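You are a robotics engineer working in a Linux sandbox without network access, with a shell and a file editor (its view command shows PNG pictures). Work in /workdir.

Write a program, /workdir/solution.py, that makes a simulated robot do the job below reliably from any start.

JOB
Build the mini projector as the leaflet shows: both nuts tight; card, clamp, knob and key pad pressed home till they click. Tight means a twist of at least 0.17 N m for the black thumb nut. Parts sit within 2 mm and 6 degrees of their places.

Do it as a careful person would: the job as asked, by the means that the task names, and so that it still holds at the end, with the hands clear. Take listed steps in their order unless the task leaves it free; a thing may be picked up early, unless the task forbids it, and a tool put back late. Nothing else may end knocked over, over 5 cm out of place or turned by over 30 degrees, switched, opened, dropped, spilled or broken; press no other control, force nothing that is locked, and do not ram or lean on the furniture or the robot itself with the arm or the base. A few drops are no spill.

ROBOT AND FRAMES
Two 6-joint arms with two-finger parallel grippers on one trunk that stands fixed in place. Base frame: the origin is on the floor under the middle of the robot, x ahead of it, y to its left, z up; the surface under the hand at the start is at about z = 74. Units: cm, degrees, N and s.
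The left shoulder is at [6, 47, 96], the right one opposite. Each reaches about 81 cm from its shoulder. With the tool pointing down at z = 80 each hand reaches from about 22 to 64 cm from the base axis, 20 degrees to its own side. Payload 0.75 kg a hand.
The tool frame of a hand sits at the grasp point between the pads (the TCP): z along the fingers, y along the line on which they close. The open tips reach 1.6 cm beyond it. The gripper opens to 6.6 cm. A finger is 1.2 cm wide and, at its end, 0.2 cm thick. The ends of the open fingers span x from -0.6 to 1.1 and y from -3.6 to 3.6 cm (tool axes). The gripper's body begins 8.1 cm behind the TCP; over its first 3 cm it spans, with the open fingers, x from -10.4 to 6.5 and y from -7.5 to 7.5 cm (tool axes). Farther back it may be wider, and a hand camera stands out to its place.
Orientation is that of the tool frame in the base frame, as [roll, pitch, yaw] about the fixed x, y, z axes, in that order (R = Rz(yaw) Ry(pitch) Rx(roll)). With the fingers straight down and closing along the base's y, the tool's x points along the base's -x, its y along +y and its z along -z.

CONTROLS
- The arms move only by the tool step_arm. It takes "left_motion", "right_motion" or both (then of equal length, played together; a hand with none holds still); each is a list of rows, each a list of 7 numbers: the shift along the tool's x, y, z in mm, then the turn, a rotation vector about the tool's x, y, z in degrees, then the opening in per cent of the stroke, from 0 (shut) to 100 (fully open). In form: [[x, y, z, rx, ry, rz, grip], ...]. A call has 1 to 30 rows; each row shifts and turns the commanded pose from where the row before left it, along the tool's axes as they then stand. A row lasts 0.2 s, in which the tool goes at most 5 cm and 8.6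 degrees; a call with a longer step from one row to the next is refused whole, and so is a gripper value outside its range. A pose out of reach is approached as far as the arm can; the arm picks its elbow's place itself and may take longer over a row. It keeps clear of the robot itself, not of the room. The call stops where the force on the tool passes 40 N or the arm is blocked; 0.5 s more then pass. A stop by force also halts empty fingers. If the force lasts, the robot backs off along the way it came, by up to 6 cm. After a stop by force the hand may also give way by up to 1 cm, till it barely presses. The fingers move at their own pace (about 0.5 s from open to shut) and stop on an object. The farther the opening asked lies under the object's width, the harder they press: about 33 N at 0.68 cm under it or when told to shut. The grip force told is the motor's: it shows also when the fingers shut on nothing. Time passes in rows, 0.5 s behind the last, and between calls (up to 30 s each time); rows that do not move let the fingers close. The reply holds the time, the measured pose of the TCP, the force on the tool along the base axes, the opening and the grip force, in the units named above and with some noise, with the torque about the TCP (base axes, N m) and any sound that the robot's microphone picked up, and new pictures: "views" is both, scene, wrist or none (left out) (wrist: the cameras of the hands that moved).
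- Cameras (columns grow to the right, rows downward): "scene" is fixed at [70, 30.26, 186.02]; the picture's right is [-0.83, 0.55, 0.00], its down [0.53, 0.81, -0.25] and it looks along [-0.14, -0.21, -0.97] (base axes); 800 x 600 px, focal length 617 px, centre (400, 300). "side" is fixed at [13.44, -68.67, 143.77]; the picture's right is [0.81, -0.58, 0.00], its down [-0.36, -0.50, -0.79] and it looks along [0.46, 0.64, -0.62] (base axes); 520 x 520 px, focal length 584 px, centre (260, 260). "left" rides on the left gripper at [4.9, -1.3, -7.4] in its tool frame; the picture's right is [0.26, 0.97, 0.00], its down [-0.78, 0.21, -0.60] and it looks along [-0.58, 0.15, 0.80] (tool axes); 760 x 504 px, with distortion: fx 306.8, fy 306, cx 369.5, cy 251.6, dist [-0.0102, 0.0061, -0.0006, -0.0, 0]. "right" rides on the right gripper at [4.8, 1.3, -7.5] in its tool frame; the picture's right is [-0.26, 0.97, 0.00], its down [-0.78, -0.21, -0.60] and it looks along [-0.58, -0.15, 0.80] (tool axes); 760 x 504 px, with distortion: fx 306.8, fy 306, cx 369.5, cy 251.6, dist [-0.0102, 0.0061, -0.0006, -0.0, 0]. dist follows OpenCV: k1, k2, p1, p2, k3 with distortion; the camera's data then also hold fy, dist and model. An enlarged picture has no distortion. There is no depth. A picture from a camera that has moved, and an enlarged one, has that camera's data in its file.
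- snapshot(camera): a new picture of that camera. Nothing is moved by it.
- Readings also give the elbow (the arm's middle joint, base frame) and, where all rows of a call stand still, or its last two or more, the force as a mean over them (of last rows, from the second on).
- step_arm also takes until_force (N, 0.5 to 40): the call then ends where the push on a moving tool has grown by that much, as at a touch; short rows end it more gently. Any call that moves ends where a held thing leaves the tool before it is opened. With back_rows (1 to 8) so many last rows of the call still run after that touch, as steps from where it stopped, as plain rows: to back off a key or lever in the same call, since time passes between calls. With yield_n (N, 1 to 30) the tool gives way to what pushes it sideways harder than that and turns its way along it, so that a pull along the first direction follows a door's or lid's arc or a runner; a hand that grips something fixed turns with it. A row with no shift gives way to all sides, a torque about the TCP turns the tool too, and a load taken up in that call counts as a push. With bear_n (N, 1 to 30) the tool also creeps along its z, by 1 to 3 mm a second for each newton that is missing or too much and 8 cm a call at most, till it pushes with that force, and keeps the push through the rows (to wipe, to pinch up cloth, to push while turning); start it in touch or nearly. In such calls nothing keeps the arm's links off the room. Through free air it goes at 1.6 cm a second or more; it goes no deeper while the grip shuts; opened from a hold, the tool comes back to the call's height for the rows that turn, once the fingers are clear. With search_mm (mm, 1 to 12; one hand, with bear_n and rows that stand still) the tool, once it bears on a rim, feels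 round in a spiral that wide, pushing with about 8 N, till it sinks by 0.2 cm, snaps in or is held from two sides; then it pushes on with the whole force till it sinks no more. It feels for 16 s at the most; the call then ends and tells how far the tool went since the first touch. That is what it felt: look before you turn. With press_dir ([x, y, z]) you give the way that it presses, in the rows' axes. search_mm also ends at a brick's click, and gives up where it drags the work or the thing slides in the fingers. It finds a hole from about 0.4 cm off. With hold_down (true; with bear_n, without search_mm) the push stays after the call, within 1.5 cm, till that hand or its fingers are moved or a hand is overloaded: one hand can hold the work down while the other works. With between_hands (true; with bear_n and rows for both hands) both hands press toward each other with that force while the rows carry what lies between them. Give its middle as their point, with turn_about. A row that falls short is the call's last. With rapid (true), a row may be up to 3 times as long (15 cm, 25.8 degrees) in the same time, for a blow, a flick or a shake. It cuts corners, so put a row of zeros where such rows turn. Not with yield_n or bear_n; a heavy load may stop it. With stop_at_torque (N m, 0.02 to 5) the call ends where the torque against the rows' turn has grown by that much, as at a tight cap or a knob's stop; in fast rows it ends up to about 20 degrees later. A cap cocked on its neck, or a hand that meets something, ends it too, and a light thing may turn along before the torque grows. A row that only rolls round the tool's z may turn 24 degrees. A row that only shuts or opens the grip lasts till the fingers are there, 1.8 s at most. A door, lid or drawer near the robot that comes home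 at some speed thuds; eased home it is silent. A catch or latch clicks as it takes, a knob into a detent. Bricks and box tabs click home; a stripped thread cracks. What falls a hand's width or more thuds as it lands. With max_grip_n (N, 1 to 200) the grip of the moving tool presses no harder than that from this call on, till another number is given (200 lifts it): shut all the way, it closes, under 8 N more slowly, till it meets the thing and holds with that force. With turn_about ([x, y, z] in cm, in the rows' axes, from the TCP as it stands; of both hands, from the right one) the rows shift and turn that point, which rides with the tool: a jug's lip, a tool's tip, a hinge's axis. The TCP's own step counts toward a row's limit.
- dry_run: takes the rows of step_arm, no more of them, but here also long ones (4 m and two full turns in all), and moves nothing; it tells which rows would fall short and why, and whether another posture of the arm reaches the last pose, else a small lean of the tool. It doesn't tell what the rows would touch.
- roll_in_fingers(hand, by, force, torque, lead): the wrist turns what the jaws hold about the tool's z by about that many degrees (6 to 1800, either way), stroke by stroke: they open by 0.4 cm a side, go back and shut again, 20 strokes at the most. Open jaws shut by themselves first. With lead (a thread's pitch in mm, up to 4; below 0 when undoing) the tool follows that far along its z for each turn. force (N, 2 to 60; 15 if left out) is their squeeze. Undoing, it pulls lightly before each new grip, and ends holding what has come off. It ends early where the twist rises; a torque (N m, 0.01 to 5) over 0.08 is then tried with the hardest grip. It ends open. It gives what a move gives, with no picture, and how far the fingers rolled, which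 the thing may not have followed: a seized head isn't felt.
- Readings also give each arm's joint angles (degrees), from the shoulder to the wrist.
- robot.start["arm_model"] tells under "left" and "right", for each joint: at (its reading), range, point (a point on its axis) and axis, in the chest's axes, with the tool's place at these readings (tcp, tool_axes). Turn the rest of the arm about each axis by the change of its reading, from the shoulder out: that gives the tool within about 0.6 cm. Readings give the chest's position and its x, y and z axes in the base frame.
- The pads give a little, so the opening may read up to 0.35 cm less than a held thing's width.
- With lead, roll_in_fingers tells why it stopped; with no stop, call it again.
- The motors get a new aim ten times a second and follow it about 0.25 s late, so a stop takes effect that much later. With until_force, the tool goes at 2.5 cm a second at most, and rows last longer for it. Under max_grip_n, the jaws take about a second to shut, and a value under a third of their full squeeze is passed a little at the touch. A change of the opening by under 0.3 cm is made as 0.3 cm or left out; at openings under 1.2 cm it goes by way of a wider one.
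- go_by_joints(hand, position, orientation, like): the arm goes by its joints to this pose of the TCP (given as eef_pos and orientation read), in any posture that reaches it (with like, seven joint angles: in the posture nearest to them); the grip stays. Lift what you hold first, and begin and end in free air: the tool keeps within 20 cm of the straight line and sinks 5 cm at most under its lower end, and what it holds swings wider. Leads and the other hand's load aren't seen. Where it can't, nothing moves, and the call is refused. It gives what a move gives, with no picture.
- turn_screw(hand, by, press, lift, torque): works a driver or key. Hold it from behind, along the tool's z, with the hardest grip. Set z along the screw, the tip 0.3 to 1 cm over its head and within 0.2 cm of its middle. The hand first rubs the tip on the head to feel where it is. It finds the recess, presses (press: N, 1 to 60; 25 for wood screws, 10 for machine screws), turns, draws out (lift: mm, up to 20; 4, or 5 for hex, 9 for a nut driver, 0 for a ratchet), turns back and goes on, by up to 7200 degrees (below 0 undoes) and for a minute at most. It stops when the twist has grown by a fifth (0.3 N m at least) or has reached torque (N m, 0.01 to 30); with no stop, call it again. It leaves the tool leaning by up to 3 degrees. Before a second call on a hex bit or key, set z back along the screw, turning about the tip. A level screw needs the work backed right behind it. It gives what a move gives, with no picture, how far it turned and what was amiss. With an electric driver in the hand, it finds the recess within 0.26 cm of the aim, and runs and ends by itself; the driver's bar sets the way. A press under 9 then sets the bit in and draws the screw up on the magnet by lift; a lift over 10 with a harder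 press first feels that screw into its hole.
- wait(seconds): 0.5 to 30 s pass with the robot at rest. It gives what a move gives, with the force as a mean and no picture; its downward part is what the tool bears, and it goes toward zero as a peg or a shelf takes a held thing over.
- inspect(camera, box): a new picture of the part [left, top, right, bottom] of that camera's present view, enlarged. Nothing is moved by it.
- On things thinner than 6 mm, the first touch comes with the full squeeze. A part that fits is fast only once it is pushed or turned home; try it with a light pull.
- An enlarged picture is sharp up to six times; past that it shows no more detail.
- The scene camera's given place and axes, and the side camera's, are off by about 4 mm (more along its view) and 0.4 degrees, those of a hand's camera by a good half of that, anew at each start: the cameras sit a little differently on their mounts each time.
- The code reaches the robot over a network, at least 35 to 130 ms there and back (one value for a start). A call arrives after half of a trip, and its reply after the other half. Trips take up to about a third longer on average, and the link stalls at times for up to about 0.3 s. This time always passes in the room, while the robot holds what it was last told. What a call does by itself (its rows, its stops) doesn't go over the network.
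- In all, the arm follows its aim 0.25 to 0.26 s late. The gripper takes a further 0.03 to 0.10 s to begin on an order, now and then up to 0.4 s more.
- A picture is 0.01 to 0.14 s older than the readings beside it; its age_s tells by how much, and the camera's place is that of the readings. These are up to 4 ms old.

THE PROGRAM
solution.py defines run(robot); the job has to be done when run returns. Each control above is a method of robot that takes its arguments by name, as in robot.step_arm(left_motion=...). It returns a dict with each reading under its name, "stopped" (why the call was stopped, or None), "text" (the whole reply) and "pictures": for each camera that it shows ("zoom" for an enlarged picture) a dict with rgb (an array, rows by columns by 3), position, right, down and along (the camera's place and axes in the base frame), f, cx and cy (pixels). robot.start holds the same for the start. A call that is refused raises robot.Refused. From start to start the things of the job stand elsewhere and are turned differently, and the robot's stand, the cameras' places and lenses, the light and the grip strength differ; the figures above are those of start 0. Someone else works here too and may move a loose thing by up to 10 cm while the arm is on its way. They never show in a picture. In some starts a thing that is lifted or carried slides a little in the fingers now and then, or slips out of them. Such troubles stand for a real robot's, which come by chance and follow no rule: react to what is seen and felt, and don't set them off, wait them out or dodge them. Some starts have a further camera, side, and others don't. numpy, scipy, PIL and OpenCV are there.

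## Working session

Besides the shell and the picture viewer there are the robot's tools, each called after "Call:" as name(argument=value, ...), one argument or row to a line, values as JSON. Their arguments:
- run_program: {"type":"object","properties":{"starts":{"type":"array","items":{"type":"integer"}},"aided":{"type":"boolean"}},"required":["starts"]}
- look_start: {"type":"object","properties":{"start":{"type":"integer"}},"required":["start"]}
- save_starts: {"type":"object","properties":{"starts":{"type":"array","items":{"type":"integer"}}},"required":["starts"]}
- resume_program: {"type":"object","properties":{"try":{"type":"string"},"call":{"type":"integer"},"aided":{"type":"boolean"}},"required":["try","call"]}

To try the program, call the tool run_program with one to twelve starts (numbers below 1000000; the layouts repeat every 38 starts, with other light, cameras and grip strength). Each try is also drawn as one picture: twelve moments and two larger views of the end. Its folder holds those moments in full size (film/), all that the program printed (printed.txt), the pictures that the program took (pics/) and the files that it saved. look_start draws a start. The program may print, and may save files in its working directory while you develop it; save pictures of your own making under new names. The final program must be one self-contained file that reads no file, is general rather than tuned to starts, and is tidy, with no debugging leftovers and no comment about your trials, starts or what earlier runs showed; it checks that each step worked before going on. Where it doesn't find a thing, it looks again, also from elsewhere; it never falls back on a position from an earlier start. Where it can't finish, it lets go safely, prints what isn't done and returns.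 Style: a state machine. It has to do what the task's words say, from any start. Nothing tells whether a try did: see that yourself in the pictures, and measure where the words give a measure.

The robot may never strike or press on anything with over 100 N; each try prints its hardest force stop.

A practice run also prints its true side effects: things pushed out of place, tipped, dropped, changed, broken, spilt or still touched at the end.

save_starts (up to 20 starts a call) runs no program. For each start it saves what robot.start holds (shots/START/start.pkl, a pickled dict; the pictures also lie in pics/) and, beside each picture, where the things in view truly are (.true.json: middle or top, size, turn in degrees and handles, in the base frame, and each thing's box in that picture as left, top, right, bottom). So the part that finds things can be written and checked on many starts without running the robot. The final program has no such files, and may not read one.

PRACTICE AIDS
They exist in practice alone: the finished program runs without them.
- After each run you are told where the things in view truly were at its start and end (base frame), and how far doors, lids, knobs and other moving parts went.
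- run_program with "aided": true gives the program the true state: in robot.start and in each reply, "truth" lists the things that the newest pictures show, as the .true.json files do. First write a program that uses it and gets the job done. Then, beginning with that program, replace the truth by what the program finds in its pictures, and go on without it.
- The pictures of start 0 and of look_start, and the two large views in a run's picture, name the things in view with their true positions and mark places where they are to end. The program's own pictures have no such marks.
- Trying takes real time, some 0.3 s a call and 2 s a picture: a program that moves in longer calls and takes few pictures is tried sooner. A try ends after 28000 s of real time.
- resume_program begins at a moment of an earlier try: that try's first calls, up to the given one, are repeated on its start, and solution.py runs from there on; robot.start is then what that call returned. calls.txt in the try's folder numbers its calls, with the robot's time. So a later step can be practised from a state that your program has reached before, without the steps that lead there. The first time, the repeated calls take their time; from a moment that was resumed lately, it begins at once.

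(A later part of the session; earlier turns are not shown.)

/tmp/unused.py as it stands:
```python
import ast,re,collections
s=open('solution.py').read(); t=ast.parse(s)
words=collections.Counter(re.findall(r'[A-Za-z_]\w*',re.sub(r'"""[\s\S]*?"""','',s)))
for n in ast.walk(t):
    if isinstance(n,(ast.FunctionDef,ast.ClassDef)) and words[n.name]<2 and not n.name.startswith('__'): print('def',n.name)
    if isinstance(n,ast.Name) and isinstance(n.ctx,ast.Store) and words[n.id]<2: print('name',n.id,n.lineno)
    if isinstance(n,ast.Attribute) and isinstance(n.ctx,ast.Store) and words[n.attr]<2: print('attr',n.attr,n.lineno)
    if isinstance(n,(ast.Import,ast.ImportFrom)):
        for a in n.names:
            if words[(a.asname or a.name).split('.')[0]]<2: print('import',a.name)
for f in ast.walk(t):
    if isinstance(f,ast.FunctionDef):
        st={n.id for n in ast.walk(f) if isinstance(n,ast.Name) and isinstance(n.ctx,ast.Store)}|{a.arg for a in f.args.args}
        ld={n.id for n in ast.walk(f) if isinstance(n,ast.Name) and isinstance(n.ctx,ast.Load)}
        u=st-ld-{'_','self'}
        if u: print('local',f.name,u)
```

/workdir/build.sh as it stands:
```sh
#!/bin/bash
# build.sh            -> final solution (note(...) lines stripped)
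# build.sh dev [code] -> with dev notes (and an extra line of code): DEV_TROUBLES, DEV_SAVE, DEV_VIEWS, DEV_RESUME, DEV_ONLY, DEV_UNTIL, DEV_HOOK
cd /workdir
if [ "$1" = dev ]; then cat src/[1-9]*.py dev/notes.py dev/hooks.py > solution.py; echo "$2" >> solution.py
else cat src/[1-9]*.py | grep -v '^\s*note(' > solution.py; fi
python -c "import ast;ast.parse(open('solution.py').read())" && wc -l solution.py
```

```bash
cd /workdir; for s in 239 240; do echo == $s; grep -nE "DROPPED|MISJUDGED|RIVALS|SEATED|^[a-z_]+: |Traceback|GAVE|plan|lies" runs/071_start$s/log.txt | cut -c1-190; done
```

```text
== 239
30:   RIVALS #4 lens r0:0.42 r0:0.17 [29.6 0.3 75.6] | tilt 161 true 0 [30.0, 0.3, 75.8]
32:   RIVALS #6 lens r0:0.40 r0:0.18 [29.8 0.5 75.5] | tilt 160 true 0 [30.0, 0.3, 75.8]
35:   plan board left w2.0 lean0->(40,32)0
55:   plan lens right w3.0 lean0->(31,-28)0
65:   plan lens right w3.0 lean0->(31,-28)0
81:   plan chassis left w0.8 lean0->(36,6)0
98:   plan chassis left w0.8 lean1->(36,6)0
105:   plan board left w2.0 lean0->(39,10)0
118:   DROPPED board row 6 at [42 22 84]
119:carry: the held thing left the tool (test)
128:   RIVALS #27 board r0:0.40 r1:0.18 r0:0.13 [41.6 25.5 75.0] | tilt 0 true 0 [41.8, 25.4, 75.0]
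129:   RIVALS #28 board r0:0.50 r0:0.17 [41.6 25.5 74.9] | tilt 0 true 0 [41.8, 25.4, 75.0]
130:   MISJUDGED board 2
132:   plan board left w4.8 lean25->(48,21)40
137:approach: the board has been moved
140:   plan board left w4.8 lean39->(56,13)39
148:grasp: the board has moved
151:   plan board left w4.8 lean27->(56,13)40
155:approach: the board is not where it was
159:   RIVALS #34 board r0:0.41 r0:0.14 [46.2 19.3 75.0] | tilt 0 true 0 [46.4, 19.2, 75.0]
160:   RIVALS #35 board r0:0.52 r0:0.19 r4:0.14 [46.3 19.3 74.9] | tilt 0 true 0 [46.4, 19.2, 75.0]
162:   plan board left w2.0 lean12->(39,10)12
190:   SEATED board [0.0 -0.0 0.1]
192:   plan speaker left w2.2 lean0->(34,10)0
203:   DROPPED speaker row 7 at [34 10 84]
204:carry: the held thing left the tool (test)
210:   RIVALS #50 speaker r3:0.36 r3:0.31 r1:0.26 r1:0.23 [29.2 5.5 78.0] | tilt 118 true 174 [40.4, 2.7, 76.5]
214:   RIVALS #52 speaker   | tilt -1 true 174 [40.4, 2.7, 76.5]
216:   RIVALS #54 speaker   | tilt -1 true 174 [40.4, 2.7, 76.5]
217:examine: the speaker is not where it was
222:   RIVALS #56 speaker r3:0.13 r1:0.06 r1:0.06 r1:0.02 [28.6 7.3 77.1] | tilt 63 true 174 [40.4, 2.7, 76.5]
225:   RIVALS #59 speaker r2:0.46 r1:0.43 r2:0.40 r1:0.39 [40.4 2.6 76.5] | tilt 165 true 174 [40.4, 2.7, 76.5]
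229:   RIVALS #61 speaker r1:0.26 r2:0.26 r2:0.22 r3:0.21 [40.5 2.7 76.3] | tilt 92 true 174 [40.4, 2.7, 76.5]
231:   RIVALS #63 speaker r2:0.41 r3:0.32 r3:0.31 r2:0.27 [40.3 2.8 76.5] | tilt 174 true 174 [40.4, 2.7, 76.5]
234:   RIVALS #66 speaker r2:0.48 r1:0.44 r3:0.26 r2:0.23 [40.4 2.7 76.2] | tilt 174 true 174 [40.4, 2.7, 76.5]
236:   RIVALS #68 speaker r2:0.53 r1:0.36 r3:0.34 r1:0.34 [40.4 2.9 76.2] | tilt 174 true 174 [40.4, 2.7, 76.5]
238:   plan speaker left w2.2 lean31->(41,21)41
257:   RIVALS #74 speaker r3:0.33 r2:0.32 r3:0.27 r3:0.23 [40.2 20.0 75.4] | tilt 87 true 90 [40.4, 20.0, 75.5]
258:   RIVALS #75 speaker r3:0.34 r3:0.32 r3:0.22 r2:0.20 [40.4 20.1 75.2] | tilt 89 true 90 [40.4, 20.0, 75.5]
259:   RIVALS #76 speaker r3:0.34 r3:0.34 r3:0.30 r2:0.23 [40.5 20.0 75.3] | tilt 91 true 90 [40.4, 20.0, 75.5]
260:   RIVALS #77 speaker r3:0.34 r3:0.33 r3:0.22 r2:0.19 [40.3 20.3 75.3] | tilt 89 true 90 [40.4, 20.0, 75.5]
262:   RIVALS #79 speaker r3:0.33 r3:0.31 r3:0.21 r3:0.20 [40.1 20.0 75.3] | tilt 91 true 90 [40.4, 20.0, 75.5]
263:   MISJUDGED speaker 1
265:   plan speaker left w3.0 lean38->(52,24)52 + left w2.2 lean90->(34,10)0
268:   RIVALS #81 speaker r3:0.31 r3:0.31 r3:0.24 r3:0.23 [40.4 20.0 75.9] | tilt 90 true 90 [40.4, 20.0, 75.5]
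269:approach: the speaker lies another way
272:   plan speaker left w2.2 lean0->(39,19)0 + left w2.2 lean45->(52,24)45 + left w2.2 lean90->(34,10)0
291:   RIVALS #86 speaker r2:0.30 r3:0.30 r3:0.30 r3:0.22 [39.7 19.9 75.0] | tilt 176 true 90 [40.0, 19.8, 75.5]
292:   RIVALS #87 speaker r3:0.33 r3:0.27 r3:0.26 r2:0.23 [40.0 19.9 75.3] | tilt 92 true 90 [40.0, 19.8, 75.5]
294:   RIVALS #89 speaker r3:0.33 r3:0.29 r3:0.21 r2:0.20 [40.1 19.8 75.3] | tilt 91 true 90 [40.0, 19.8, 75.5]
295:   RIVALS #90 speaker r3:0.35 r3:0.27 r3:0.21 r3:0.19 [40.0 20.1 75.2] | tilt 90 true 90 [40.0, 19.8, 75.5]
297:   RIVALS #92 speaker r3:0.34 r3:0.28 r3:0.21 r3:0.20 [39.8 19.9 75.3] | tilt 91 true 90 [40.0, 19.8, 75.5]
299:   plan speaker left w2.2 lean45->(52,24)45 + left w2.2 lean90->(34,10)0
317:   plan speaker left w2.2 lean0->(34,10)0
346:   SEATED speaker [1.0 -1.0 0.0]
348:   plan card left w2.2 lean0->(39,9)0
379:   SEATED card [0.7 -0.2 4.1] OFF
== 240
32:   RIVALS #6 lens r0:0.44 r0:0.21 [39.3 -25.3 75.5] | tilt 4 true 0 [39.7, -25.5, 75.8]
33:   RIVALS #7 lens r0:0.46 r0:0.21 [39.3 -25.3 75.6] | tilt 5 true 0 [39.7, -25.5, 75.8]
36:   plan fan left w4.0 lean0->(44,20)0
46:   plan funnel left w5.0 lean0->(44,20)0
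64:   plan fan left w4.0 lean0->(36,24)0
81:   plan nut right w2.2 lean0->(32,-12)0
100:   plan chassis left w0.8 lean25->(36,2)25
117:   plan board left w2.0 lean0->(39,6)0
129:   DROPPED board row 13 at [39 5 84]
130:carry: the held thing left the tool (test)
137:   RIVALS #31 board r2:0.51 r2:0.50 r2:0.49 r2:0.45 [35.6 10.9 75.6] | tilt 154 true 180 [35.9, 10.7, 75.0]
142:   RIVALS #34 board r2:0.22 r2:0.22 r2:0.21 r4:0.14 [35.8 10.8 75.4] | tilt 180 true 180 [35.9, 10.7, 75.0]
145:   RIVALS #37 board r2:0.36 r2:0.36 r1:0.30 r2:0.23 [35.8 10.7 75.1] | tilt 179 true 180 [35.9, 10.7, 75.0]
148:   RIVALS #40 board r2:0.40 r2:0.40 [35.8 10.8 75.0] | tilt 179 true 180 [35.9, 10.7, 75.0]
152:   RIVALS #44 board r2:0.46 r2:0.44 r5:0.13 [35.8 10.8 75.0] | tilt 179 true 180 [35.9, 10.7, 75.0]
156:   RIVALS #48 board r2:0.42 r2:0.40 [36.0 10.7 75.2] | tilt 179 true 180 [35.9, 10.7, 75.0]
157:   MISJUDGED board 4
159:   plan board left w2.0~ lean23->(39,36)23
163:   RIVALS #51 board r2:0.42 r2:0.41 [35.8 10.7 75.1] | tilt 180 true 180 [35.9, 10.7, 75.0]
164:approach: the board lies another way
167:   plan board left w4.8 lean0->(40,32)0
185:   RIVALS #55 board r2:0.52 r2:0.52 r4:0.23 r5:0.23 [39.8 32.1 75.1] | tilt 180 true 180 [39.6, 32.2, 75.0]
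186:   RIVALS #56 board r2:0.56 r2:0.56 r1:0.37 r4:0.16 [39.9 32.1 75.0] | tilt 179 true 180 [39.6, 32.2, 75.0]
187:   RIVALS #57 board r2:0.59 r2:0.55 r2:0.18 [39.9 32.0 75.0] | tilt 180 true 180 [39.6, 32.2, 75.0]
189:   RIVALS #59 board r2:0.52 r2:0.49 r2:0.15 [39.9 32.0 75.1] | tilt 179 true 180 [39.6, 32.2, 75.0]
191:   RIVALS #61 board r2:0.52 r2:0.50 r2:0.17 r2:0.16 [39.8 32.1 75.0] | tilt 180 true 180 [39.6, 32.2, 75.0]
193:   plan board left w4.8 lean12->(48,45)53
211:   RIVALS #65 board r3:0.40 [48.2 44.3 75.6] | tilt 102 true 103 [47.8, 44.6, 75.7]
212:   RIVALS #66 board r3:0.46 [48.2 44.3 75.6] | tilt 102 true 103 [47.8, 44.6, 75.7]
214:   plan board left w2.8 lean38->(48,44)53
221:grasp: the fingers do not get down to the board
225:   plan board left w2.8 lean37->(40,44)39
232:grasp: the fingers do not get down to the board
236:   plan board left w2.8 lean50->(48,44)40
254:   RIVALS #74 board r0:0.59 r0:0.19 r2:0.14 [47.9 44.4 75.0] | tilt 0 true 0 [47.4, 44.7, 75.0]
255:   RIVALS #75 board r0:0.62 r0:0.18 r1:0.15 r2:0.14 [47.9 44.4 75.0] | tilt 0 true 0 [47.4, 44.7, 75.0]
257:   plan board left w2.0 lean0->(39,6)0
285:   SEATED board [-0.6 0.5 0.1]
287:   plan speaker left w2.2 lean0->(35,6)0
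299:   DROPPED speaker row 2 at [35 9 84]
300:carry: the held thing left the tool (test)
309:   RIVALS #90 speaker r0:0.44 r2:0.30 r1:0.24 r0:0.22 [35.7 13.5 74.8] | tilt 5 true 0 [35.7, 13.9, 75.1]
310:   RIVALS #91 speaker r0:0.46 r2:0.32 r1:0.30 r1:0.25 [35.8 13.8 75.0] | tilt 1 true 0 [35.7, 13.9, 75.1]
311:   MISJUDGED speaker 2
313:   plan speaker left w3.0 lean25->(41,44)39
318:   RIVALS #95 speaker r0:0.46 r0:0.21 r3:0.13 [35.8 13.6 75.0] | tilt 1 true 0 [35.7, 13.9, 75.1]
319:approach: the speaker lies another way
322:   plan speaker left w3.0 lean0->(35,6)0
350:   SEATED speaker [-0.6 0.8 0.0]
352:   plan card left w2.2 lean0->(39,5)0
364:lift: the left arm stopped in row 9 (left hand): the held thing left the tool; the commanded pose is now the measured one
372:   RIVALS #111 card r2:0.40 r2:0.30 r0:0.28 [26.0 20.0 74.8] | tilt 92 true 90 [25.9, 20.1, 75.1]
374:   RIVALS #113 card r2:0.38 r2:0.30 r0:0.25 r3:0.19 [26.2 20.0 74.8] | tilt 91 true 90 [25.9, 20.1, 75.1]
375:   RIVALS #114 card r2:0.42 r2:0.30 r0:0.25 r3:0.15 [26.1 19.8 74.8] | tilt 91 true 90 [25.9, 20.1, 75.1]
377:   plan card left w0.6 lean12->(43,35)12 + left w0.6 lean45->(36,44)45 + left w2.2 lean90->(39,5)0
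395:   RIVALS #118 card r2:0.44 r2:0.27 r0:0.18 r3:0.14 [44.3 35.9 74.8] | tilt 89 true 90 [43.9, 36.3, 75.1]
396:   RIVALS #119 card r2:0.42 r3:0.32 r0:0.29 r2:0.28 [44.3 36.1 74.8] | tilt 92 true 90 [43.9, 36.3, 75.1]
398:   RIVALS #121 card r2:0.45 r2:0.33 r0:0.25 r3:0.20 [44.5 36.0 74.8] | tilt 91 true 90 [43.9, 36.3, 75.1]
400:   plan card left w0.6 lean45->(36,44)45 + left w2.2 lean90->(39,5)0
416:   plan card left w2.2 lean0->(39,5)0
447:   SEATED card [-0.7 0.4 2.1] OFF
```

```bash
cd /workdir && ./build.sh && cp solution.py data/solution_072.py && rm -rf data/src_072 && cp -r src data/src_072 && awk 'length>150{print FILENAME": "FNR": "length}' solution.py; ls /tmp/unused.py && python /tmp/unused.py; grep -n "note(\|DEV_\|open(\|truth" solution.py; python -m pyflakes solution.py 2>&1 | head
```

```text
2965 solution.py
/tmp/unused.py
python3.13: No module named pyflakes
```

Call:
run_program(
  starts=[161,162,163,164,165,166,167,168,169,170,171,172],
)

```text
start 161: the program ran to its end; ended at 1305 s after 798 calls; force stops 0; side effects: none; picture: runs/072_start161/film.png
truly, at the start (base frame, cm): projector chassis middle [47.2, 16.1, 77.5], turned -1.0 degrees; finned lamp block middle [41.3, 27.4, 76.2], turned 118.0 degrees; reflector funnel middle [62.4, 25.0, 76.2], turned -72.0 degrees; grooved lens plate middle [53.0, 46.0, 76.8], turned -90.0 degrees; orange heat filter middle [53.0, 38.0, 76.8], turned -90.0 degrees; blue picture panel middle [53.0, 50.0, 76.8], turned -90.0 degrees; grooved lens plate middle [53.0, 34.0, 76.8], turned -90.0 degrees; green framed mirror middle [53.0, 42.0, 76.8], turned -90.0 degrees; cooling fan middle [57.7, 2.8, 76.0], turned 156.0 degrees; green main board middle [44.3,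 35.0, 75.0], turned -47.0 degrees; speaker middle [30.8, 21.9, 75.1], turned 119.0 degrees; projector lens middle [29.0, -2.4, 75.8], turned 26.0 degrees; white projector cover middle [58.2, -17.7, 77.4], turned -81.0 degrees; red driver card middle [33.0, 35.6, 75.8], turned -61.0 degrees; yellow lens clamp middle [28.6, -14.7, 74.6], turned 128.0 degrees; black thumb nut middle [39.6, -27.3, 74.6], turned -75.0 degrees
truly, at the end (base frame, cm): projector chassis middle [37.0, 8.2, 77.5], turned -150.0 degrees; finned lamp block middle [44.8, 10.0, 77.0], turned -150.0 degrees; reflector funnel middle [42.3, 8.5, 77.0], turned -150.0 degrees; grooved lens plate middle [40.2, 7.3, 77.0], turned -150.0 degrees; orange heat filter middle [39.0, 6.6, 77.0], turned -150.0 degrees; blue picture panel middle [37.9, 5.9, 77.0], turned -149.0 degrees; grooved lens plate middle [36.7, 5.2, 77.0], turned -150.0 degrees; green framed mirror middle [33.2, 3.2, 77.0], turned -105.0 degrees; cooling fan middle [41.0, 14.4, 76.8], turned -150.0 degrees; green main board middle [37.7, 12.6, 76.3], turned -150.0 degrees; speaker middle [34.1, 10.5, 75.9], turned 30.0 degrees; projector lens middle [29.6, 9.2, 77.4], turned -149.0 degrees; white projector cover middle [37.0, 8.2, 79.0], turned -150.0 degrees; red driver card middle [38.6, 11.9, 76.8], turned 30.0 degrees; yellow lens clamp middle [30.9, 7.1, 77.2], turned -150.0 degrees; black thumb nut middle [32.3, -0.3, 80.6], turned -14.0 degrees
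the projector is built

start 162: the program ran to its end; ended at 1331 s after 759 calls; force stops 0; side effects: none; picture: runs/072_start162/film.png
truly, at the start (base frame, cm): projector chassis middle [37.2, 12.6, 77.5], turned 173.0 degrees; finned lamp block middle [52.5, 45.0, 76.2], turned 154.0 degrees; reflector funnel middle [20.6, 45.9, 76.2], turned -20.0 degrees; grooved lens plate middle [43.0, 41.0, 76.8], turned -90.0 degrees; orange heat filter middle [43.0, 33.0, 76.8], turned -90.0 degrees; blue picture panel middle [43.0, 45.0, 76.8], turned -90.0 degrees; grooved lens plate middle [43.0, 29.0, 76.8], turned -90.0 degrees; green framed mirror middle [43.0, 37.0, 76.8], turned -90.0 degrees; cooling fan middle [33.1, 29.9, 76.0], turned 56.0 degrees; green main board middle [27.8, 46.9, 75.0], turned 45.0 degrees; speaker middle [30.8, 38.8, 75.1], turned -174.0 degrees; projector lens middle [35.3, -18.6, 75.8], turned 74.0 degrees; white projector cover middle [51.9, -22.8, 77.4], turned -67.0 degrees; red driver card middle [22.5, 26.4, 75.8], turned -89.0 degrees; yellow lens clamp middle [19.7, 6.1, 74.6], turned 85.0 degrees; black thumb nut middle [24.2, -27.5, 74.6], turned 5.0 degrees
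truly, at the end (base frame, cm): projector chassis middle [30.8, 4.0, 77.5], turned -161.0 degrees; finned lamp block middle [38.9, 4.3, 77.0], turned -161.0 degrees; reflector funnel middle [36.1, 3.4, 77.0], turned -161.0 degrees; grooved lens plate middle [33.9, 2.6, 77.0], turned -161.0 degrees; orange heat filter middle [32.6, 2.1, 77.0], turned -161.0 degrees; blue picture panel middle [31.3, 1.6, 77.0], turned -161.0 degrees; grooved lens plate middle [29.9, 1.2, 77.0], turned -161.0 degrees; green framed mirror middle [26.2, -0.1, 77.0], turned -116.0 degrees; cooling fan middle [36.0, 9.3, 76.8], turned -161.0 degrees; green main board middle [32.4, 8.3, 76.3], turned -161.0 degrees; speaker middle [28.5, 6.9, 75.9], turned 19.0 degrees; projector lens middle [23.9, 6.5, 77.4], turned -160.0 degrees; white projector cover middle [30.9, 4.0, 79.0], turned -161.0 degrees; red driver card middle [33.2, 7.4, 76.8], turned 19.0 degrees; yellow lens clamp middle [24.7, 4.1, 77.2], turned -161.0 degrees; black thumb nut middle [37.1, 11.5, 80.6], turned -129.0 degrees
grasp: the lens has moved
approach: the lens is not where it was
the projector is built

start 163: the program ran to its end; ended at 1253 s after 760 calls; force stops 0; side effects: none; picture: runs/072_start163/film.png
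truly, at the start (base frame, cm): projector chassis middle [49.8, 12.9, 77.5], turned 1.0 degrees; finned lamp block middle [33.8, 39.2, 76.2], turned -95.0 degrees; reflector funnel middle [28.4, 45.4, 76.2], turned -39.0 degrees; grooved lens plate middle [47.3, 51.0, 76.8], turned -79.0 degrees; orange heat filter middle [48.8, 43.1, 76.8], turned -79.0 degrees; blue picture panel middle [46.5, 54.9, 76.8], turned -79.0 degrees; grooved lens plate middle [49.5, 39.2, 76.8], turned -79.0 degrees; green framed mirror middle [48.0, 47.0, 76.8], turned -79.0 degrees; cooling fan middle [64.3, 28.6, 76.0], turned 11.0 degrees; green main board middle [34.6, 10.0, 75.0], turned -110.0 degrees; speaker middle [37.2, 23.1, 75.1], turned 132.0 degrees; projector lens middle [30.0, 0.3, 75.8], turned -131.0 degrees; white projector cover middle [62.4, -24.0, 77.4], turned -77.0 degrees; red driver card middle [29.6, 29.0, 75.8], turned -67.0 degrees; yellow lens clamp middle [37.0, -16.3, 74.6], turned -107.0 degrees; black thumb nut middle [55.7, -2.6, 74.6], turned -109.0 degrees
truly, at the end (base frame, cm): projector chassis middle [34.8, 6.1, 77.5], turned -156.0 degrees; finned lamp block middle [42.8, 7.1, 77.0], turned -156.0 degrees; reflector funnel middle [40.1, 5.9, 77.0], turned -156.0 degrees; grooved lens plate middle [38.0, 5.0, 77.0], turned -156.0 degrees; orange heat filter middle [36.7, 4.4, 77.0], turned -156.0 degrees; blue picture panel middle [35.4, 3.8, 77.0], turned -156.0 degrees; grooved lens plate middle [34.1, 3.2, 77.0], turned -156.0 degrees; green framed mirror middle [30.5, 1.6, 77.0], turned -111.0 degrees; cooling fan middle [39.5, 11.9, 76.8], turned 24.0 degrees; green main board middle [36.0, 10.6, 76.3], turned -156.0 degrees; speaker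 middle [32.2, 8.8, 75.9], turned -156.0 degrees; projector lens middle [27.6, 8.1, 77.4], turned -156.0 degrees; white projector cover middle [34.8, 6.2, 79.0], turned -156.0 degrees; red driver card middle [36.8, 9.7, 76.8], turned 23.0 degrees; yellow lens clamp middle [28.7, 5.7, 77.2], turned 24.0 degrees; black thumb nut middle [40.4, 14.1, 80.6], turned -150.0 degrees
the projector is built

start 164: the program ran to its end; ended at 1400 s after 837 calls; force stops 0; side effects: none; picture: runs/072_start164/film.png
truly, at the start (base frame, cm): projector chassis middle [51.2, -0.2, 77.5], turned 171.0 degrees; finned lamp block middle [31.7, 32.7, 76.2], turned -96.0 degrees; reflector funnel middle [42.1, 12.2, 76.2], turned 162.0 degrees; grooved lens plate middle [53.4, 27.8, 76.8], turned -77.0 degrees; orange heat filter middle [55.2, 20.0, 76.8], turned -77.0 degrees; blue picture panel middle [52.5, 31.7, 76.8], turned -77.0 degrees; grooved lens plate middle [56.1, 16.1, 76.8], turned -77.0 degrees; green framed mirror middle [54.3, 23.9, 76.8], turned -77.0 degrees; cooling fan middle [37.0, 8.8, 76.0], turned 15.0 degrees; green main board middle [59.0, 38.6, 75.0], turned -175.0 degrees; speaker middle [35.3, 16.2, 75.1], turned 32.0 degrees; projector lens middle [39.7, -25.4, 75.8], turned 81.0 degrees; white projector cover middle [60.8, -31.1, 77.4], turned -41.0 degrees; red driver card middle [29.3, 12.4, 75.8], turned -67.0 degrees; yellow lens clamp middle [35.2, -39.7, 74.6], turned -79.0 degrees; black thumb nut middle [55.7, -12.7, 74.6], turned -150.0 degrees
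truly, at the end (base frame, cm): projector chassis middle [33.6, -2.6, 77.5], turned -77.0 degrees; finned lamp block middle [34.2, 5.5, 77.0], turned -77.0 degrees; reflector funnel middle [34.9, 2.6, 77.0], turned -78.0 degrees; grooved lens plate middle [35.4, 0.3, 77.0], turned -77.0 degrees; orange heat filter middle [35.7, -1.1, 77.0], turned -77.0 degrees; blue picture panel middle [36.0, -2.4, 77.0], turned 103.0 degrees; grooved lens plate middle [36.3, -3.8, 77.0], turned -77.0 degrees; green framed mirror middle [37.2, -7.7, 77.0], turned -32.0 degrees; cooling fan middle [28.9, 3.1, 76.8], turned -77.0 degrees; green main board middle [29.5, -0.5, 76.3], turned -77.0 degrees; speaker middle [30.4, -4.6, 75.9], turned 103.0 degrees; projector lens middle [30.3, -9.3, 77.4], turned -76.0 degrees; white projector cover middle [33.5, -2.6, 79.0], turned -77.0 degrees; red driver card middle [30.5, 0.1, 76.8], turned -77.0 degrees; yellow lens clamp middle [32.8, -8.7, 77.2], turned -77.0 degrees; black thumb nut middle [40.3, -9.5, 80.6], turned -144.0 degrees
verify: the blue plate does not sit in its place
the projector is built

start 165: the program ran to its end; ended at 1642 s after 955 calls; force stops 0; side effects: none; picture: runs/072_start165/film.png
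truly, at the start (base frame, cm): projector chassis middle [51.7, -2.3, 77.5], turned -176.0 degrees; finned lamp block middle [39.8, 32.5, 76.2], turned 65.0 degrees; reflector funnel middle [40.2, 9.4, 76.2], turned 26.0 degrees; grooved lens plate middle [62.0, 33.6, 76.8], turned -79.0 degrees; orange heat filter middle [63.5, 25.7, 76.8], turned -79.0 degrees; blue picture panel middle [61.3, 37.5, 76.8], turned -79.0 degrees; grooved lens plate middle [64.3, 21.8, 76.8], turned -79.0 degrees; green framed mirror middle [62.8, 29.6, 76.8], turned -79.0 degrees; cooling fan middle [51.4, 8.3, 76.0], turned -97.0 degrees; green main board middle [66.3, 9.2, 75.0], turned -158.0 degrees; speaker middle [36.1, 41.3, 75.1], turned 13.0 degrees; projector lens middle [68.4, -8.6, 75.8], turned -72.0 degrees; white projector cover middle [61.6, -24.7, 77.4], turned -95.0 degrees; red driver card middle [44.5, 22.7, 75.8], turned -113.0 degrees; yellow lens clamp middle [36.4, -0.8, 74.6], turned 113.0 degrees; black thumb nut middle [50.4, -27.1, 74.6], turned 99.0 degrees
truly, at the end (base frame, cm): projector chassis middle [33.8, 0.9, 77.5], turned -100.0 degrees; finned lamp block middle [37.4, 8.1, 77.0], turned -100.0 degrees; reflector funnel middle [36.9, 5.1, 77.0], turned -100.0 degrees; grooved lens plate middle [36.5, 2.8, 77.0], turned -100.0 degrees; orange heat filter middle [36.3, 1.4, 77.0], turned -100.0 degrees; blue picture panel middle [36.0, 0.1, 77.0], turned 80.0 degrees; grooved lens plate middle [35.8, -1.3, 77.0], turned -100.0 degrees; green framed mirror middle [35.2, -5.2, 77.0], turned -55.0 degrees; cooling fan middle [31.6, 7.9, 76.8], turned 80.0 degrees; green main board middle [30.8, 4.3, 76.3], turned -100.0 degrees; speaker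 middle [30.1, 0.2, 75.9], turned 80.0 degrees; projector lens middle [28.2, -4.1, 77.4], turned -100.0 degrees; white projector cover middle [33.7, 0.9, 79.0], turned -100.0 degrees; red driver card middle [32.0, 4.5, 76.8], turned 80.0 degrees; yellow lens clamp middle [30.7, -4.5, 77.2], turned 81.0 degrees; black thumb nut middle [37.3, -8.1, 80.6], turned 66.0 degrees
grasp: the clamp has moved
approach: the clamp is not where it was
carry: the left arm stopped in row 13 (left hand): the held thing left the tool; the commanded pose is now the measured one
carry: the left arm stopped in row 10 (left hand): the held thing left the tool; the commanded pose is now the measured one
press: the left arm fell short of its reach
release: the left arm fell short of its reach
approach: the chassis has been moved
the projector is built

start 166: the program ran to its end; ended at 1385 s after 840 calls; force stops 0; side effects: none; picture: runs/072_start166/film.png
truly, at the start (base frame, cm): projector chassis middle [42.5, 1.0, 77.5], turned 96.0 degrees; finned lamp block middle [44.7, 29.9, 76.2], turned -33.0 degrees; reflector funnel middle [42.9, 42.5, 76.2], turned 62.0 degrees; grooved lens plate middle [53.7, 31.4, 76.8], turned -92.0 degrees; orange heat filter middle [53.3, 23.4, 76.8], turned -92.0 degrees; blue picture panel middle [53.8, 35.4, 76.8], turned -92.0 degrees; grooved lens plate middle [53.1, 19.4, 76.8], turned -92.0 degrees; green framed mirror middle [53.5, 27.4, 76.8], turned -92.0 degrees; cooling fan middle [58.2, 1.1, 76.0], turned 168.0 degrees; green main board middle [42.0, 22.7, 75.0], turned 39.0 degrees; speaker middle [24.9, 29.6, 75.1], turned 144.0 degrees; projector lens middle [55.1, -6.6, 75.8], turned -56.0 degrees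; white projector cover middle [51.7, -37.0, 77.4], turned 51.0 degrees; red driver card middle [25.7, 20.4, 75.8], turned -76.0 degrees; yellow lens clamp middle [25.7, 6.8, 74.6], turned -23.0 degrees; black thumb nut middle [48.3, -18.6, 74.6], turned 76.0 degrees
truly, at the end (base frame, cm): projector chassis middle [35.2, -2.4, 77.5], turned -75.0 degrees; finned lamp block middle [35.5, 5.6, 77.0], turned -75.0 degrees; reflector funnel middle [36.3, 2.8, 77.0], turned -75.0 degrees; grooved lens plate middle [37.0, 0.5, 77.0], turned 106.0 degrees; orange heat filter middle [37.3, -0.8, 77.0], turned -75.0 degrees; blue picture panel middle [37.7, -2.2, 77.0], turned 105.0 degrees; grooved lens plate middle [38.0, -3.5, 77.0], turned -75.0 degrees; green framed mirror middle [39.1, -7.4, 77.0], turned -30.0 degrees; cooling fan middle [30.3, 3.0, 76.8], turned -75.0 degrees; green main board middle [31.1, -0.5, 76.3], turned -75.0 degrees; speaker middle [32.2, -4.6, 75.9], turned -75.0 degrees; projector lens middle [32.3, -9.3, 77.4], turned -74.0 degrees; white projector cover middle [35.2, -2.4, 79.0], turned -75.0 degrees; red driver card middle [32.1, 0.1, 76.8], turned -75.0 degrees; yellow lens clamp middle [34.8, -8.6, 77.2], turned 105.0 degrees; black thumb nut middle [42.3, -9.1, 80.6], turned -7.0 degrees
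verify: the blue plate does not sit in its place
insert: the blue plate has turned in the fingers
the projector is built

start 167: the program ran to its end; ended at 1273 s after 793 calls; force stops 0; side effects: none; picture: runs/072_start167/film.png
truly, at the start (base frame, cm): projector chassis middle [45.0, 3.0, 77.5], turned -90.0 degrees; finned lamp block middle [67.1, 29.4, 76.2], turned 155.0 degrees; reflector funnel middle [56.1, 2.8, 76.2], turned 64.0 degrees; grooved lens plate middle [51.5, 35.6, 76.8], turned -94.0 degrees; orange heat filter middle [50.9, 27.6, 76.8], turned -94.0 degrees; blue picture panel middle [51.8, 39.5, 76.8], turned -94.0 degrees; grooved lens plate middle [50.6, 23.6, 76.8], turned -94.0 degrees; green framed mirror middle [51.2, 31.6, 76.8], turned -94.0 degrees; cooling fan middle [29.0, 43.3, 76.0], turned -73.0 degrees; green main board middle [61.0, 39.2, 75.0], turned 130.0 degrees; speaker middle [34.0, 35.8, 75.1], turned 177.0 degrees; projector lens middle [51.1, -11.2, 75.8], turned -106.0 degrees; white projector cover middle [50.8, -31.5, 77.4], turned -175.0 degrees; red driver card middle [33.3, 18.2, 75.8], turned -99.0 degrees; yellow lens clamp middle [32.0, -17.8, 74.6], turned 100.0 degrees; black thumb nut middle [31.8, 8.2, 74.6], turned -111.0 degrees
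truly, at the end (base frame, cm): projector chassis middle [35.0, 4.5, 77.5], turned -124.0 degrees; finned lamp block middle [41.3, 9.5, 77.0], turned -124.0 degrees; reflector funnel middle [39.7, 7.1, 77.0], turned -124.0 degrees; grooved lens plate middle [38.3, 5.1, 77.0], turned -124.0 degrees; orange heat filter middle [37.6, 4.0, 77.0], turned 56.0 degrees; blue picture panel middle [36.8, 2.8, 77.0], turned 56.0 degrees; grooved lens plate middle [36.0, 1.6, 77.0], turned 56.0 degrees; green framed mirror middle [33.8, -1.7, 77.0], turned 101.0 degrees; cooling fan middle [35.9, 11.8, 76.8], turned 56.0 degrees; green main board middle [33.7, 8.8, 76.3], turned -124.0 degrees; speaker middle [31.4, 5.3, 75.9], turned 56.0 degrees; projector lens middle [27.9, 2.3, 77.4], turned -124.0 degrees; white projector cover middle [35.0, 4.5, 79.0], turned -124.0 degrees; red driver card middle [34.9, 8.5, 76.8], turned -125.0 degrees; yellow lens clamp middle [30.0, 0.8, 77.2], turned -124.0 degrees; black thumb nut middle [35.5, 14.2, 80.6], turned -71.0 degrees
lift: the right arm stopped in row 7 (right hand): the held thing left the tool; the commanded pose is now the measured one
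approach: the cover is not where it was
the projector is built

start 168: the program ran to its end; ended at 1161 s after 736 calls; force stops 0; side effects: none; picture: runs/072_start168/film.png
truly, at the start (base frame, cm): projector chassis middle [41.2, -10.3, 77.5], turned 178.0 degrees; finned lamp block middle [54.6, 7.9, 76.2], turned -32.0 degrees; reflector funnel middle [28.1, 33.1, 76.2], turned -2.0 degrees; grooved lens plate middle [45.9, 29.7, 76.8], turned -90.0 degrees; orange heat filter middle [45.9, 21.7, 76.8], turned -90.0 degrees; blue picture panel middle [45.8, 33.7, 76.8], turned -90.0 degrees; grooved lens plate middle [45.9, 17.7, 76.8], turned -90.0 degrees; green framed mirror middle [45.9, 25.7, 76.8], turned -90.0 degrees; cooling fan middle [33.1, 25.8, 76.0], turned -8.0 degrees; green main board middle [62.2, -11.4, 75.0], turned 124.0 degrees; speaker middle [28.3, 0.3, 75.1], turned -158.0 degrees; projector lens middle [46.6, 1.4, 75.8], turned 119.0 degrees; white projector cover middle [58.8, -30.5, 77.4], turned -88.0 degrees; red driver card middle [35.5, 16.7, 75.8], turned -61.0 degrees; yellow lens clamp middle [36.2, 2.9, 74.6], turned 154.0 degrees; black thumb nut middle [49.0, -35.7, 74.6], turned -109.0 degrees
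truly, at the end (base frame, cm): projector chassis middle [32.9, -3.2, 77.5], turned -72.0 degrees; finned lamp block middle [32.8, 4.9, 77.0], turned -72.0 degrees; reflector funnel middle [33.7, 2.1, 77.0], turned -72.0 degrees; grooved lens plate middle [34.4, -0.1, 77.0], turned -72.0 degrees; orange heat filter middle [34.9, -1.5, 77.0], turned -72.0 degrees; blue picture panel middle [35.4, -2.8, 77.0], turned 108.0 degrees; grooved lens plate middle [35.8, -4.1, 77.0], turned -72.0 degrees; green framed mirror middle [37.0, -7.9, 77.0], turned 153.0 degrees; cooling fan middle [27.7, 2.0, 76.8], turned -72.0 degrees; green main board middle [28.7, -1.5, 76.3], turned -72.0 degrees; speaker middle [30.0, -5.5, 75.9], turned 108.0 degrees; projector lens middle [30.3, -10.1, 77.4], turned -72.0 degrees; white projector cover middle [32.9, -3.1, 79.0], turned -72.0 degrees; red driver card middle [29.6, -0.8, 76.8], turned -72.0 degrees; yellow lens clamp middle [32.8, -9.3, 77.2], turned -72.0 degrees; black thumb nut middle [25.5, 3.2, 80.6], turned 172.0 degrees
insert: the lens has turned in the fingers
the projector is built

start 169: the program ran to its end; ended at 1304 s after 766 calls; force stops 0; side effects: none; picture: runs/072_start169/film.png
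truly, at the start (base frame, cm): projector chassis middle [48.6, -6.7, 77.5], turned -177.0 degrees; finned lamp block middle [38.8, 21.6, 76.2], turned 103.0 degrees; reflector funnel middle [33.8, -3.9, 76.2], turned -68.0 degrees; grooved lens plate middle [52.9, 26.2, 76.8], turned -84.0 degrees; orange heat filter middle [53.8, 18.3, 76.8], turned -84.0 degrees; blue picture panel middle [52.5, 30.2, 76.8], turned -84.0 degrees; grooved lens plate middle [54.2, 14.3, 76.8], turned -84.0 degrees; green framed mirror middle [53.4, 22.3, 76.8], turned -84.0 degrees; cooling fan middle [46.3, 38.3, 76.0], turned 138.0 degrees; green main board middle [43.6, 28.1, 75.0], turned 42.0 degrees; speaker middle [63.6, -3.7, 75.1], turned 15.0 degrees; projector lens middle [33.2, -27.1, 75.8], turned -140.0 degrees; white projector cover middle [66.9, -30.3, 77.4], turned -80.0 degrees; red driver card middle [40.2, 7.1, 75.8], turned -68.0 degrees; yellow lens clamp middle [33.4, -11.4, 74.6], turned 22.0 degrees; black thumb nut middle [47.1, -19.3, 74.6], turned -101.0 degrees
truly, at the end (base frame, cm): projector chassis middle [32.8, -6.3, 77.5], turned -74.0 degrees; finned lamp block middle [33.0, 1.7, 77.0], turned -74.0 degrees; reflector funnel middle [33.7, -1.1, 77.0], turned -74.0 degrees; grooved lens plate middle [34.4, -3.4, 77.0], turned 106.0 degrees; orange heat filter middle [34.8, -4.7, 77.0], turned -74.0 degrees; blue picture panel middle [35.2, -6.1, 77.0], turned 106.0 degrees; grooved lens plate middle [35.6, -7.4, 77.0], turned -74.0 degrees; green framed mirror middle [36.7, -11.3, 77.0], turned -29.0 degrees; cooling fan middle [27.8, -0.9, 76.8], turned 106.0 degrees; green main board middle [28.6, -4.5, 76.3], turned -74.0 degrees;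 speaker middle [29.8, -8.6, 75.9], turned 106.0 degrees; projector lens middle [29.8, -13.2, 77.4], turned -75.0 degrees; white projector cover middle [32.8, -6.3, 79.0], turned -74.0 degrees; red driver card middle [29.6, -3.8, 76.8], turned -74.0 degrees; yellow lens clamp middle [32.4, -12.5, 77.2], turned -74.0 degrees; black thumb nut middle [25.7, 0.4, 80.6], turned -167.0 degrees
grasp: the board has moved
approach: the board is not where it was
the projector is built

start 170: the program ran to its end; ended at 1293 s after 792 calls; force stops 0; side effects: none; picture: runs/072_start170/film.png
truly, at the start (base frame, cm): projector chassis middle [51.2, 4.7, 77.5], turned -98.0 degrees; finned lamp block middle [69.4, 20.0, 76.2], turned 1.0 degrees; reflector funnel middle [48.9, 37.7, 76.2], turned -173.0 degrees; grooved lens plate middle [56.6, 38.0, 76.8], turned -90.0 degrees; orange heat filter middle [56.7, 30.0, 76.8], turned -90.0 degrees; blue picture panel middle [56.6, 42.0, 76.8], turned -90.0 degrees; grooved lens plate middle [56.7, 26.0, 76.8], turned -90.0 degrees; green framed mirror middle [56.6, 34.0, 76.8], turned -90.0 degrees; cooling fan middle [34.6, 14.1, 76.0], turned 69.0 degrees; green main board middle [37.7, 20.1, 75.0], turned -10.0 degrees; speaker middle [71.0, 37.6, 75.1], turned -57.0 degrees; projector lens middle [66.4, 8.5, 75.8], turned 135.0 degrees; white projector cover middle [69.5, -30.4, 77.4], turned 52.0 degrees; red driver card middle [46.2, 25.7, 75.8], turned -79.0 degrees; yellow lens clamp middle [37.4, 0.7, 74.6], turned 55.0 degrees; black thumb nut middle [54.0, -39.7, 74.6], turned -103.0 degrees
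truly, at the end (base frame, cm): projector chassis middle [39.6, 6.8, 77.5], turned -125.0 degrees; finned lamp block middle [46.0, 11.7, 77.0], turned -125.0 degrees; reflector funnel middle [44.3, 9.3, 77.0], turned -125.0 degrees; grooved lens plate middle [42.9, 7.4, 77.0], turned -126.0 degrees; orange heat filter middle [42.1, 6.3, 77.0], turned -126.0 degrees; blue picture panel middle [41.3, 5.1, 77.0], turned 54.0 degrees; grooved lens plate middle [40.5, 4.0, 77.0], turned -126.0 degrees; green framed mirror middle [38.2, 0.7, 77.0], turned -80.0 degrees; cooling fan middle [40.7, 14.1, 76.8], turned -125.0 degrees; green main board middle [38.4, 11.2, 76.3], turned -126.0 degrees; speaker middle [36.0, 7.8, 75.9], turned -125.0 degrees; projector lens middle [32.4, 4.8, 77.4], turned -125.0 degrees; white projector cover middle [39.5, 6.9, 79.0], turned -126.0 degrees; red driver card middle [39.6, 10.9, 76.8], turned -127.0 degrees; yellow lens clamp middle [34.5, 3.3, 77.2], turned -126.0 degrees; black thumb nut middle [40.4, 16.6, 80.6], turned 119.0 degrees
carry: the right arm stopped in row 11 (right hand): the held thing left the tool; the commanded pose is now the measured one
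verify: the cover does not sit in its place
the projector is built

start 171: the program ran to its end; ended at 1302 s after 766 calls; force stops 0; side effects: none; picture: runs/072_start171/film.png
truly, at the start (base frame, cm): projector chassis middle [38.7, 10.9, 77.5], turned -94.0 degrees; finned lamp block middle [53.0, 16.2, 76.2], turned 152.0 degrees; reflector funnel middle [51.0, 53.1, 76.2], turned 4.0 degrees; grooved lens plate middle [48.0, 41.0, 76.8], turned -90.0 degrees; orange heat filter middle [48.0, 33.0, 76.8], turned -90.0 degrees; blue picture panel middle [48.0, 45.0, 76.8], turned -90.0 degrees; grooved lens plate middle [48.0, 29.0, 76.8], turned -90.0 degrees; green framed mirror middle [48.0, 37.0, 76.8], turned -90.0 degrees; cooling fan middle [26.0, 34.6, 76.0], turned -156.0 degrees; green main board middle [34.8, 29.5, 75.0], turned 61.0 degrees; speaker middle [43.9, 52.4, 75.1], turned 117.0 degrees; projector lens middle [53.5, 2.4, 75.8], turned 26.0 degrees; white projector cover middle [49.5, -29.6, 77.4], turned -98.0 degrees; red driver card middle [25.9, 23.9, 75.8], turned -79.0 degrees; yellow lens clamp middle [24.6, 6.0, 74.6], turned 73.0 degrees; black thumb nut middle [50.5, -7.2, 74.6], turned -50.0 degrees
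truly, at the end (base frame, cm): projector chassis middle [35.1, 7.1, 77.5], turned -105.0 degrees; finned lamp block middle [39.4, 13.9, 77.0], turned -105.0 degrees; reflector funnel middle [38.6, 11.0, 77.0], turned -105.0 degrees; grooved lens plate middle [38.0, 8.8, 77.0], turned -105.0 degrees; orange heat filter middle [37.7, 7.4, 77.0], turned -105.0 degrees; blue picture panel middle [37.3, 6.1, 77.0], turned -105.0 degrees; grooved lens plate middle [36.9, 4.7, 77.0], turned 75.0 degrees; green framed mirror middle [35.9, 0.8, 77.0], turned -60.0 degrees; cooling fan middle [33.6, 14.3, 76.8], turned 76.0 degrees; green main board middle [32.4, 10.8, 76.3], turned -105.0 degrees; speaker middle [31.4, 6.7, 75.9], turned 75.0 degrees; projector lens middle [29.1, 2.7, 77.4], turned -105.0 degrees; white projector cover middle [35.1, 7.1, 79.0], turned -105.0 degrees; red driver card middle [33.6, 10.9, 76.8], turned 74.0 degrees; yellow lens clamp middle [31.6, 2.0, 77.2], turned -105.0 degrees; black thumb nut middle [37.8, -2.2, 80.6], turned 144.0 degrees
grasp: the clamp has moved
approach: the clamp is not where it was
the projector is built

start 172: the program ran to its end; ended at 1258 s after 750 calls; force stops 0; side effects: none; picture: runs/072_start172/film.png
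truly, at the start (base frame, cm): projector chassis middle [38.3, 8.6, 77.5], turned -88.0 degrees; finned lamp block middle [28.5, 36.5, 76.2], turned -149.0 degrees; reflector funnel middle [56.5, 38.8, 76.2], turned -161.0 degrees; grooved lens plate middle [48.6, 44.1, 76.8], turned -92.0 degrees; orange heat filter middle [48.4, 36.1, 76.8], turned -92.0 degrees; blue picture panel middle [48.7, 48.1, 76.8], turned -92.0 degrees; grooved lens plate middle [48.3, 32.1, 76.8], turned -92.0 degrees; green framed mirror middle [48.5, 40.1, 76.8], turned -92.0 degrees; cooling fan middle [32.0, 46.2, 76.0], turned 178.0 degrees; green main board middle [55.5, 12.0, 75.0], turned -117.0 degrees; speaker middle [40.2, 23.2, 75.1], turned -4.0 degrees; projector lens middle [31.7, -26.6, 75.8], turned -33.0 degrees; white projector cover middle [49.1, -24.4, 77.4], turned 177.0 degrees; red driver card middle [25.9, 18.4, 75.8], turned -62.0 degrees; yellow lens clamp middle [51.7, 3.5, 74.6], turned 99.0 degrees; black thumb nut middle [26.1, -12.9, 74.6], turned 13.0 degrees
truly, at the end (base frame, cm): projector chassis middle [30.6, 2.5, 77.5], turned -153.0 degrees; finned lamp block middle [38.5, 3.8, 77.0], turned -153.0 degrees; reflector funnel middle [35.9, 2.5, 77.0], turned -153.0 degrees; grooved lens plate middle [33.8, 1.4, 77.0], turned -153.0 degrees; orange heat filter middle [32.5, 0.8, 77.0], turned -153.0 degrees; blue picture panel middle [31.3, 0.2, 77.0], turned -153.0 degrees; grooved lens plate middle [30.1, -0.5, 77.0], turned -153.0 degrees; green framed mirror middle [26.4, -2.2, 77.0], turned -108.0 degrees; cooling fan middle [35.0, 8.4, 76.8], turned 27.0 degrees; green main board middle [31.6, 6.9, 76.3], turned -153.0 degrees; speaker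 middle [27.8, 5.1, 75.9], turned -153.0 degrees; projector lens middle [23.3, 4.1, 77.4], turned -153.0 degrees; white projector cover middle [30.5, 2.4, 79.0], turned -154.0 degrees; yellow lens clamp middle [24.4, 1.7, 77.2], turned -153.0 degrees; black thumb nut middle [25.4, -5.7, 80.6], turned 94.0 degrees; black thumb nut middle [35.8, 10.7, 80.6], turned 2.0 degrees
screw: the nut is not tight yet
screw: the nut is not tight yet
the projector is built
```

```bash
cd /workdir && export OMP_NUM_THREADS=1 OPENBLAS_NUM_THREADS=1 && cmp solution.py data/solution_072.py && echo "solution.py = 072 final" ; cat dev/ends.py; python dev/ends.py 072; ls runs/072_start172 | head -20
```

```text
solution.py = 072 final
# ends.py RUN : last film frame of each start, cropped round the white cover -> /tmp/s.png
import sys,glob,re,cv2,numpy as np
run=sys.argv[1]; tiles=[]
for d in sorted(glob.glob('/workdir/runs/%s_start*'%run),key=lambda f:int(re.findall(r'start(\d+)',f)[0])):
    im=cv2.imread(sorted(glob.glob(d+'/film/*.png'))[-1]); first=cv2.imread(sorted(glob.glob(d+'/film/*.png'))[0])
    g=cv2.blur((im.min(2).astype(float)-first.min(2)),(41,41))
    y,x=np.unravel_index(g.argmax(),g.shape); R=62
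    p=cv2.copyMakeBorder(im,R,R,R,R,cv2.BORDER_CONSTANT)[y:y+2*R,x:x+2*R]
    t=cv2.resize(p,(330,330),interpolation=cv2.INTER_CUBIC); cv2.putText(t,d.split('start')[1],(4,20),0,.7,(0,255,255),2); tiles.append(t)
while len(tiles)%4: tiles.append(np.zeros_like(tiles[0]))
cv2.imwrite('/tmp/s.png',np.vstack([np.hstack(tiles[i:i+4]) for i in range(0,len(tiles),4)]))
calls.txt
film
film.png
pics
printed.txt
solution.py
```

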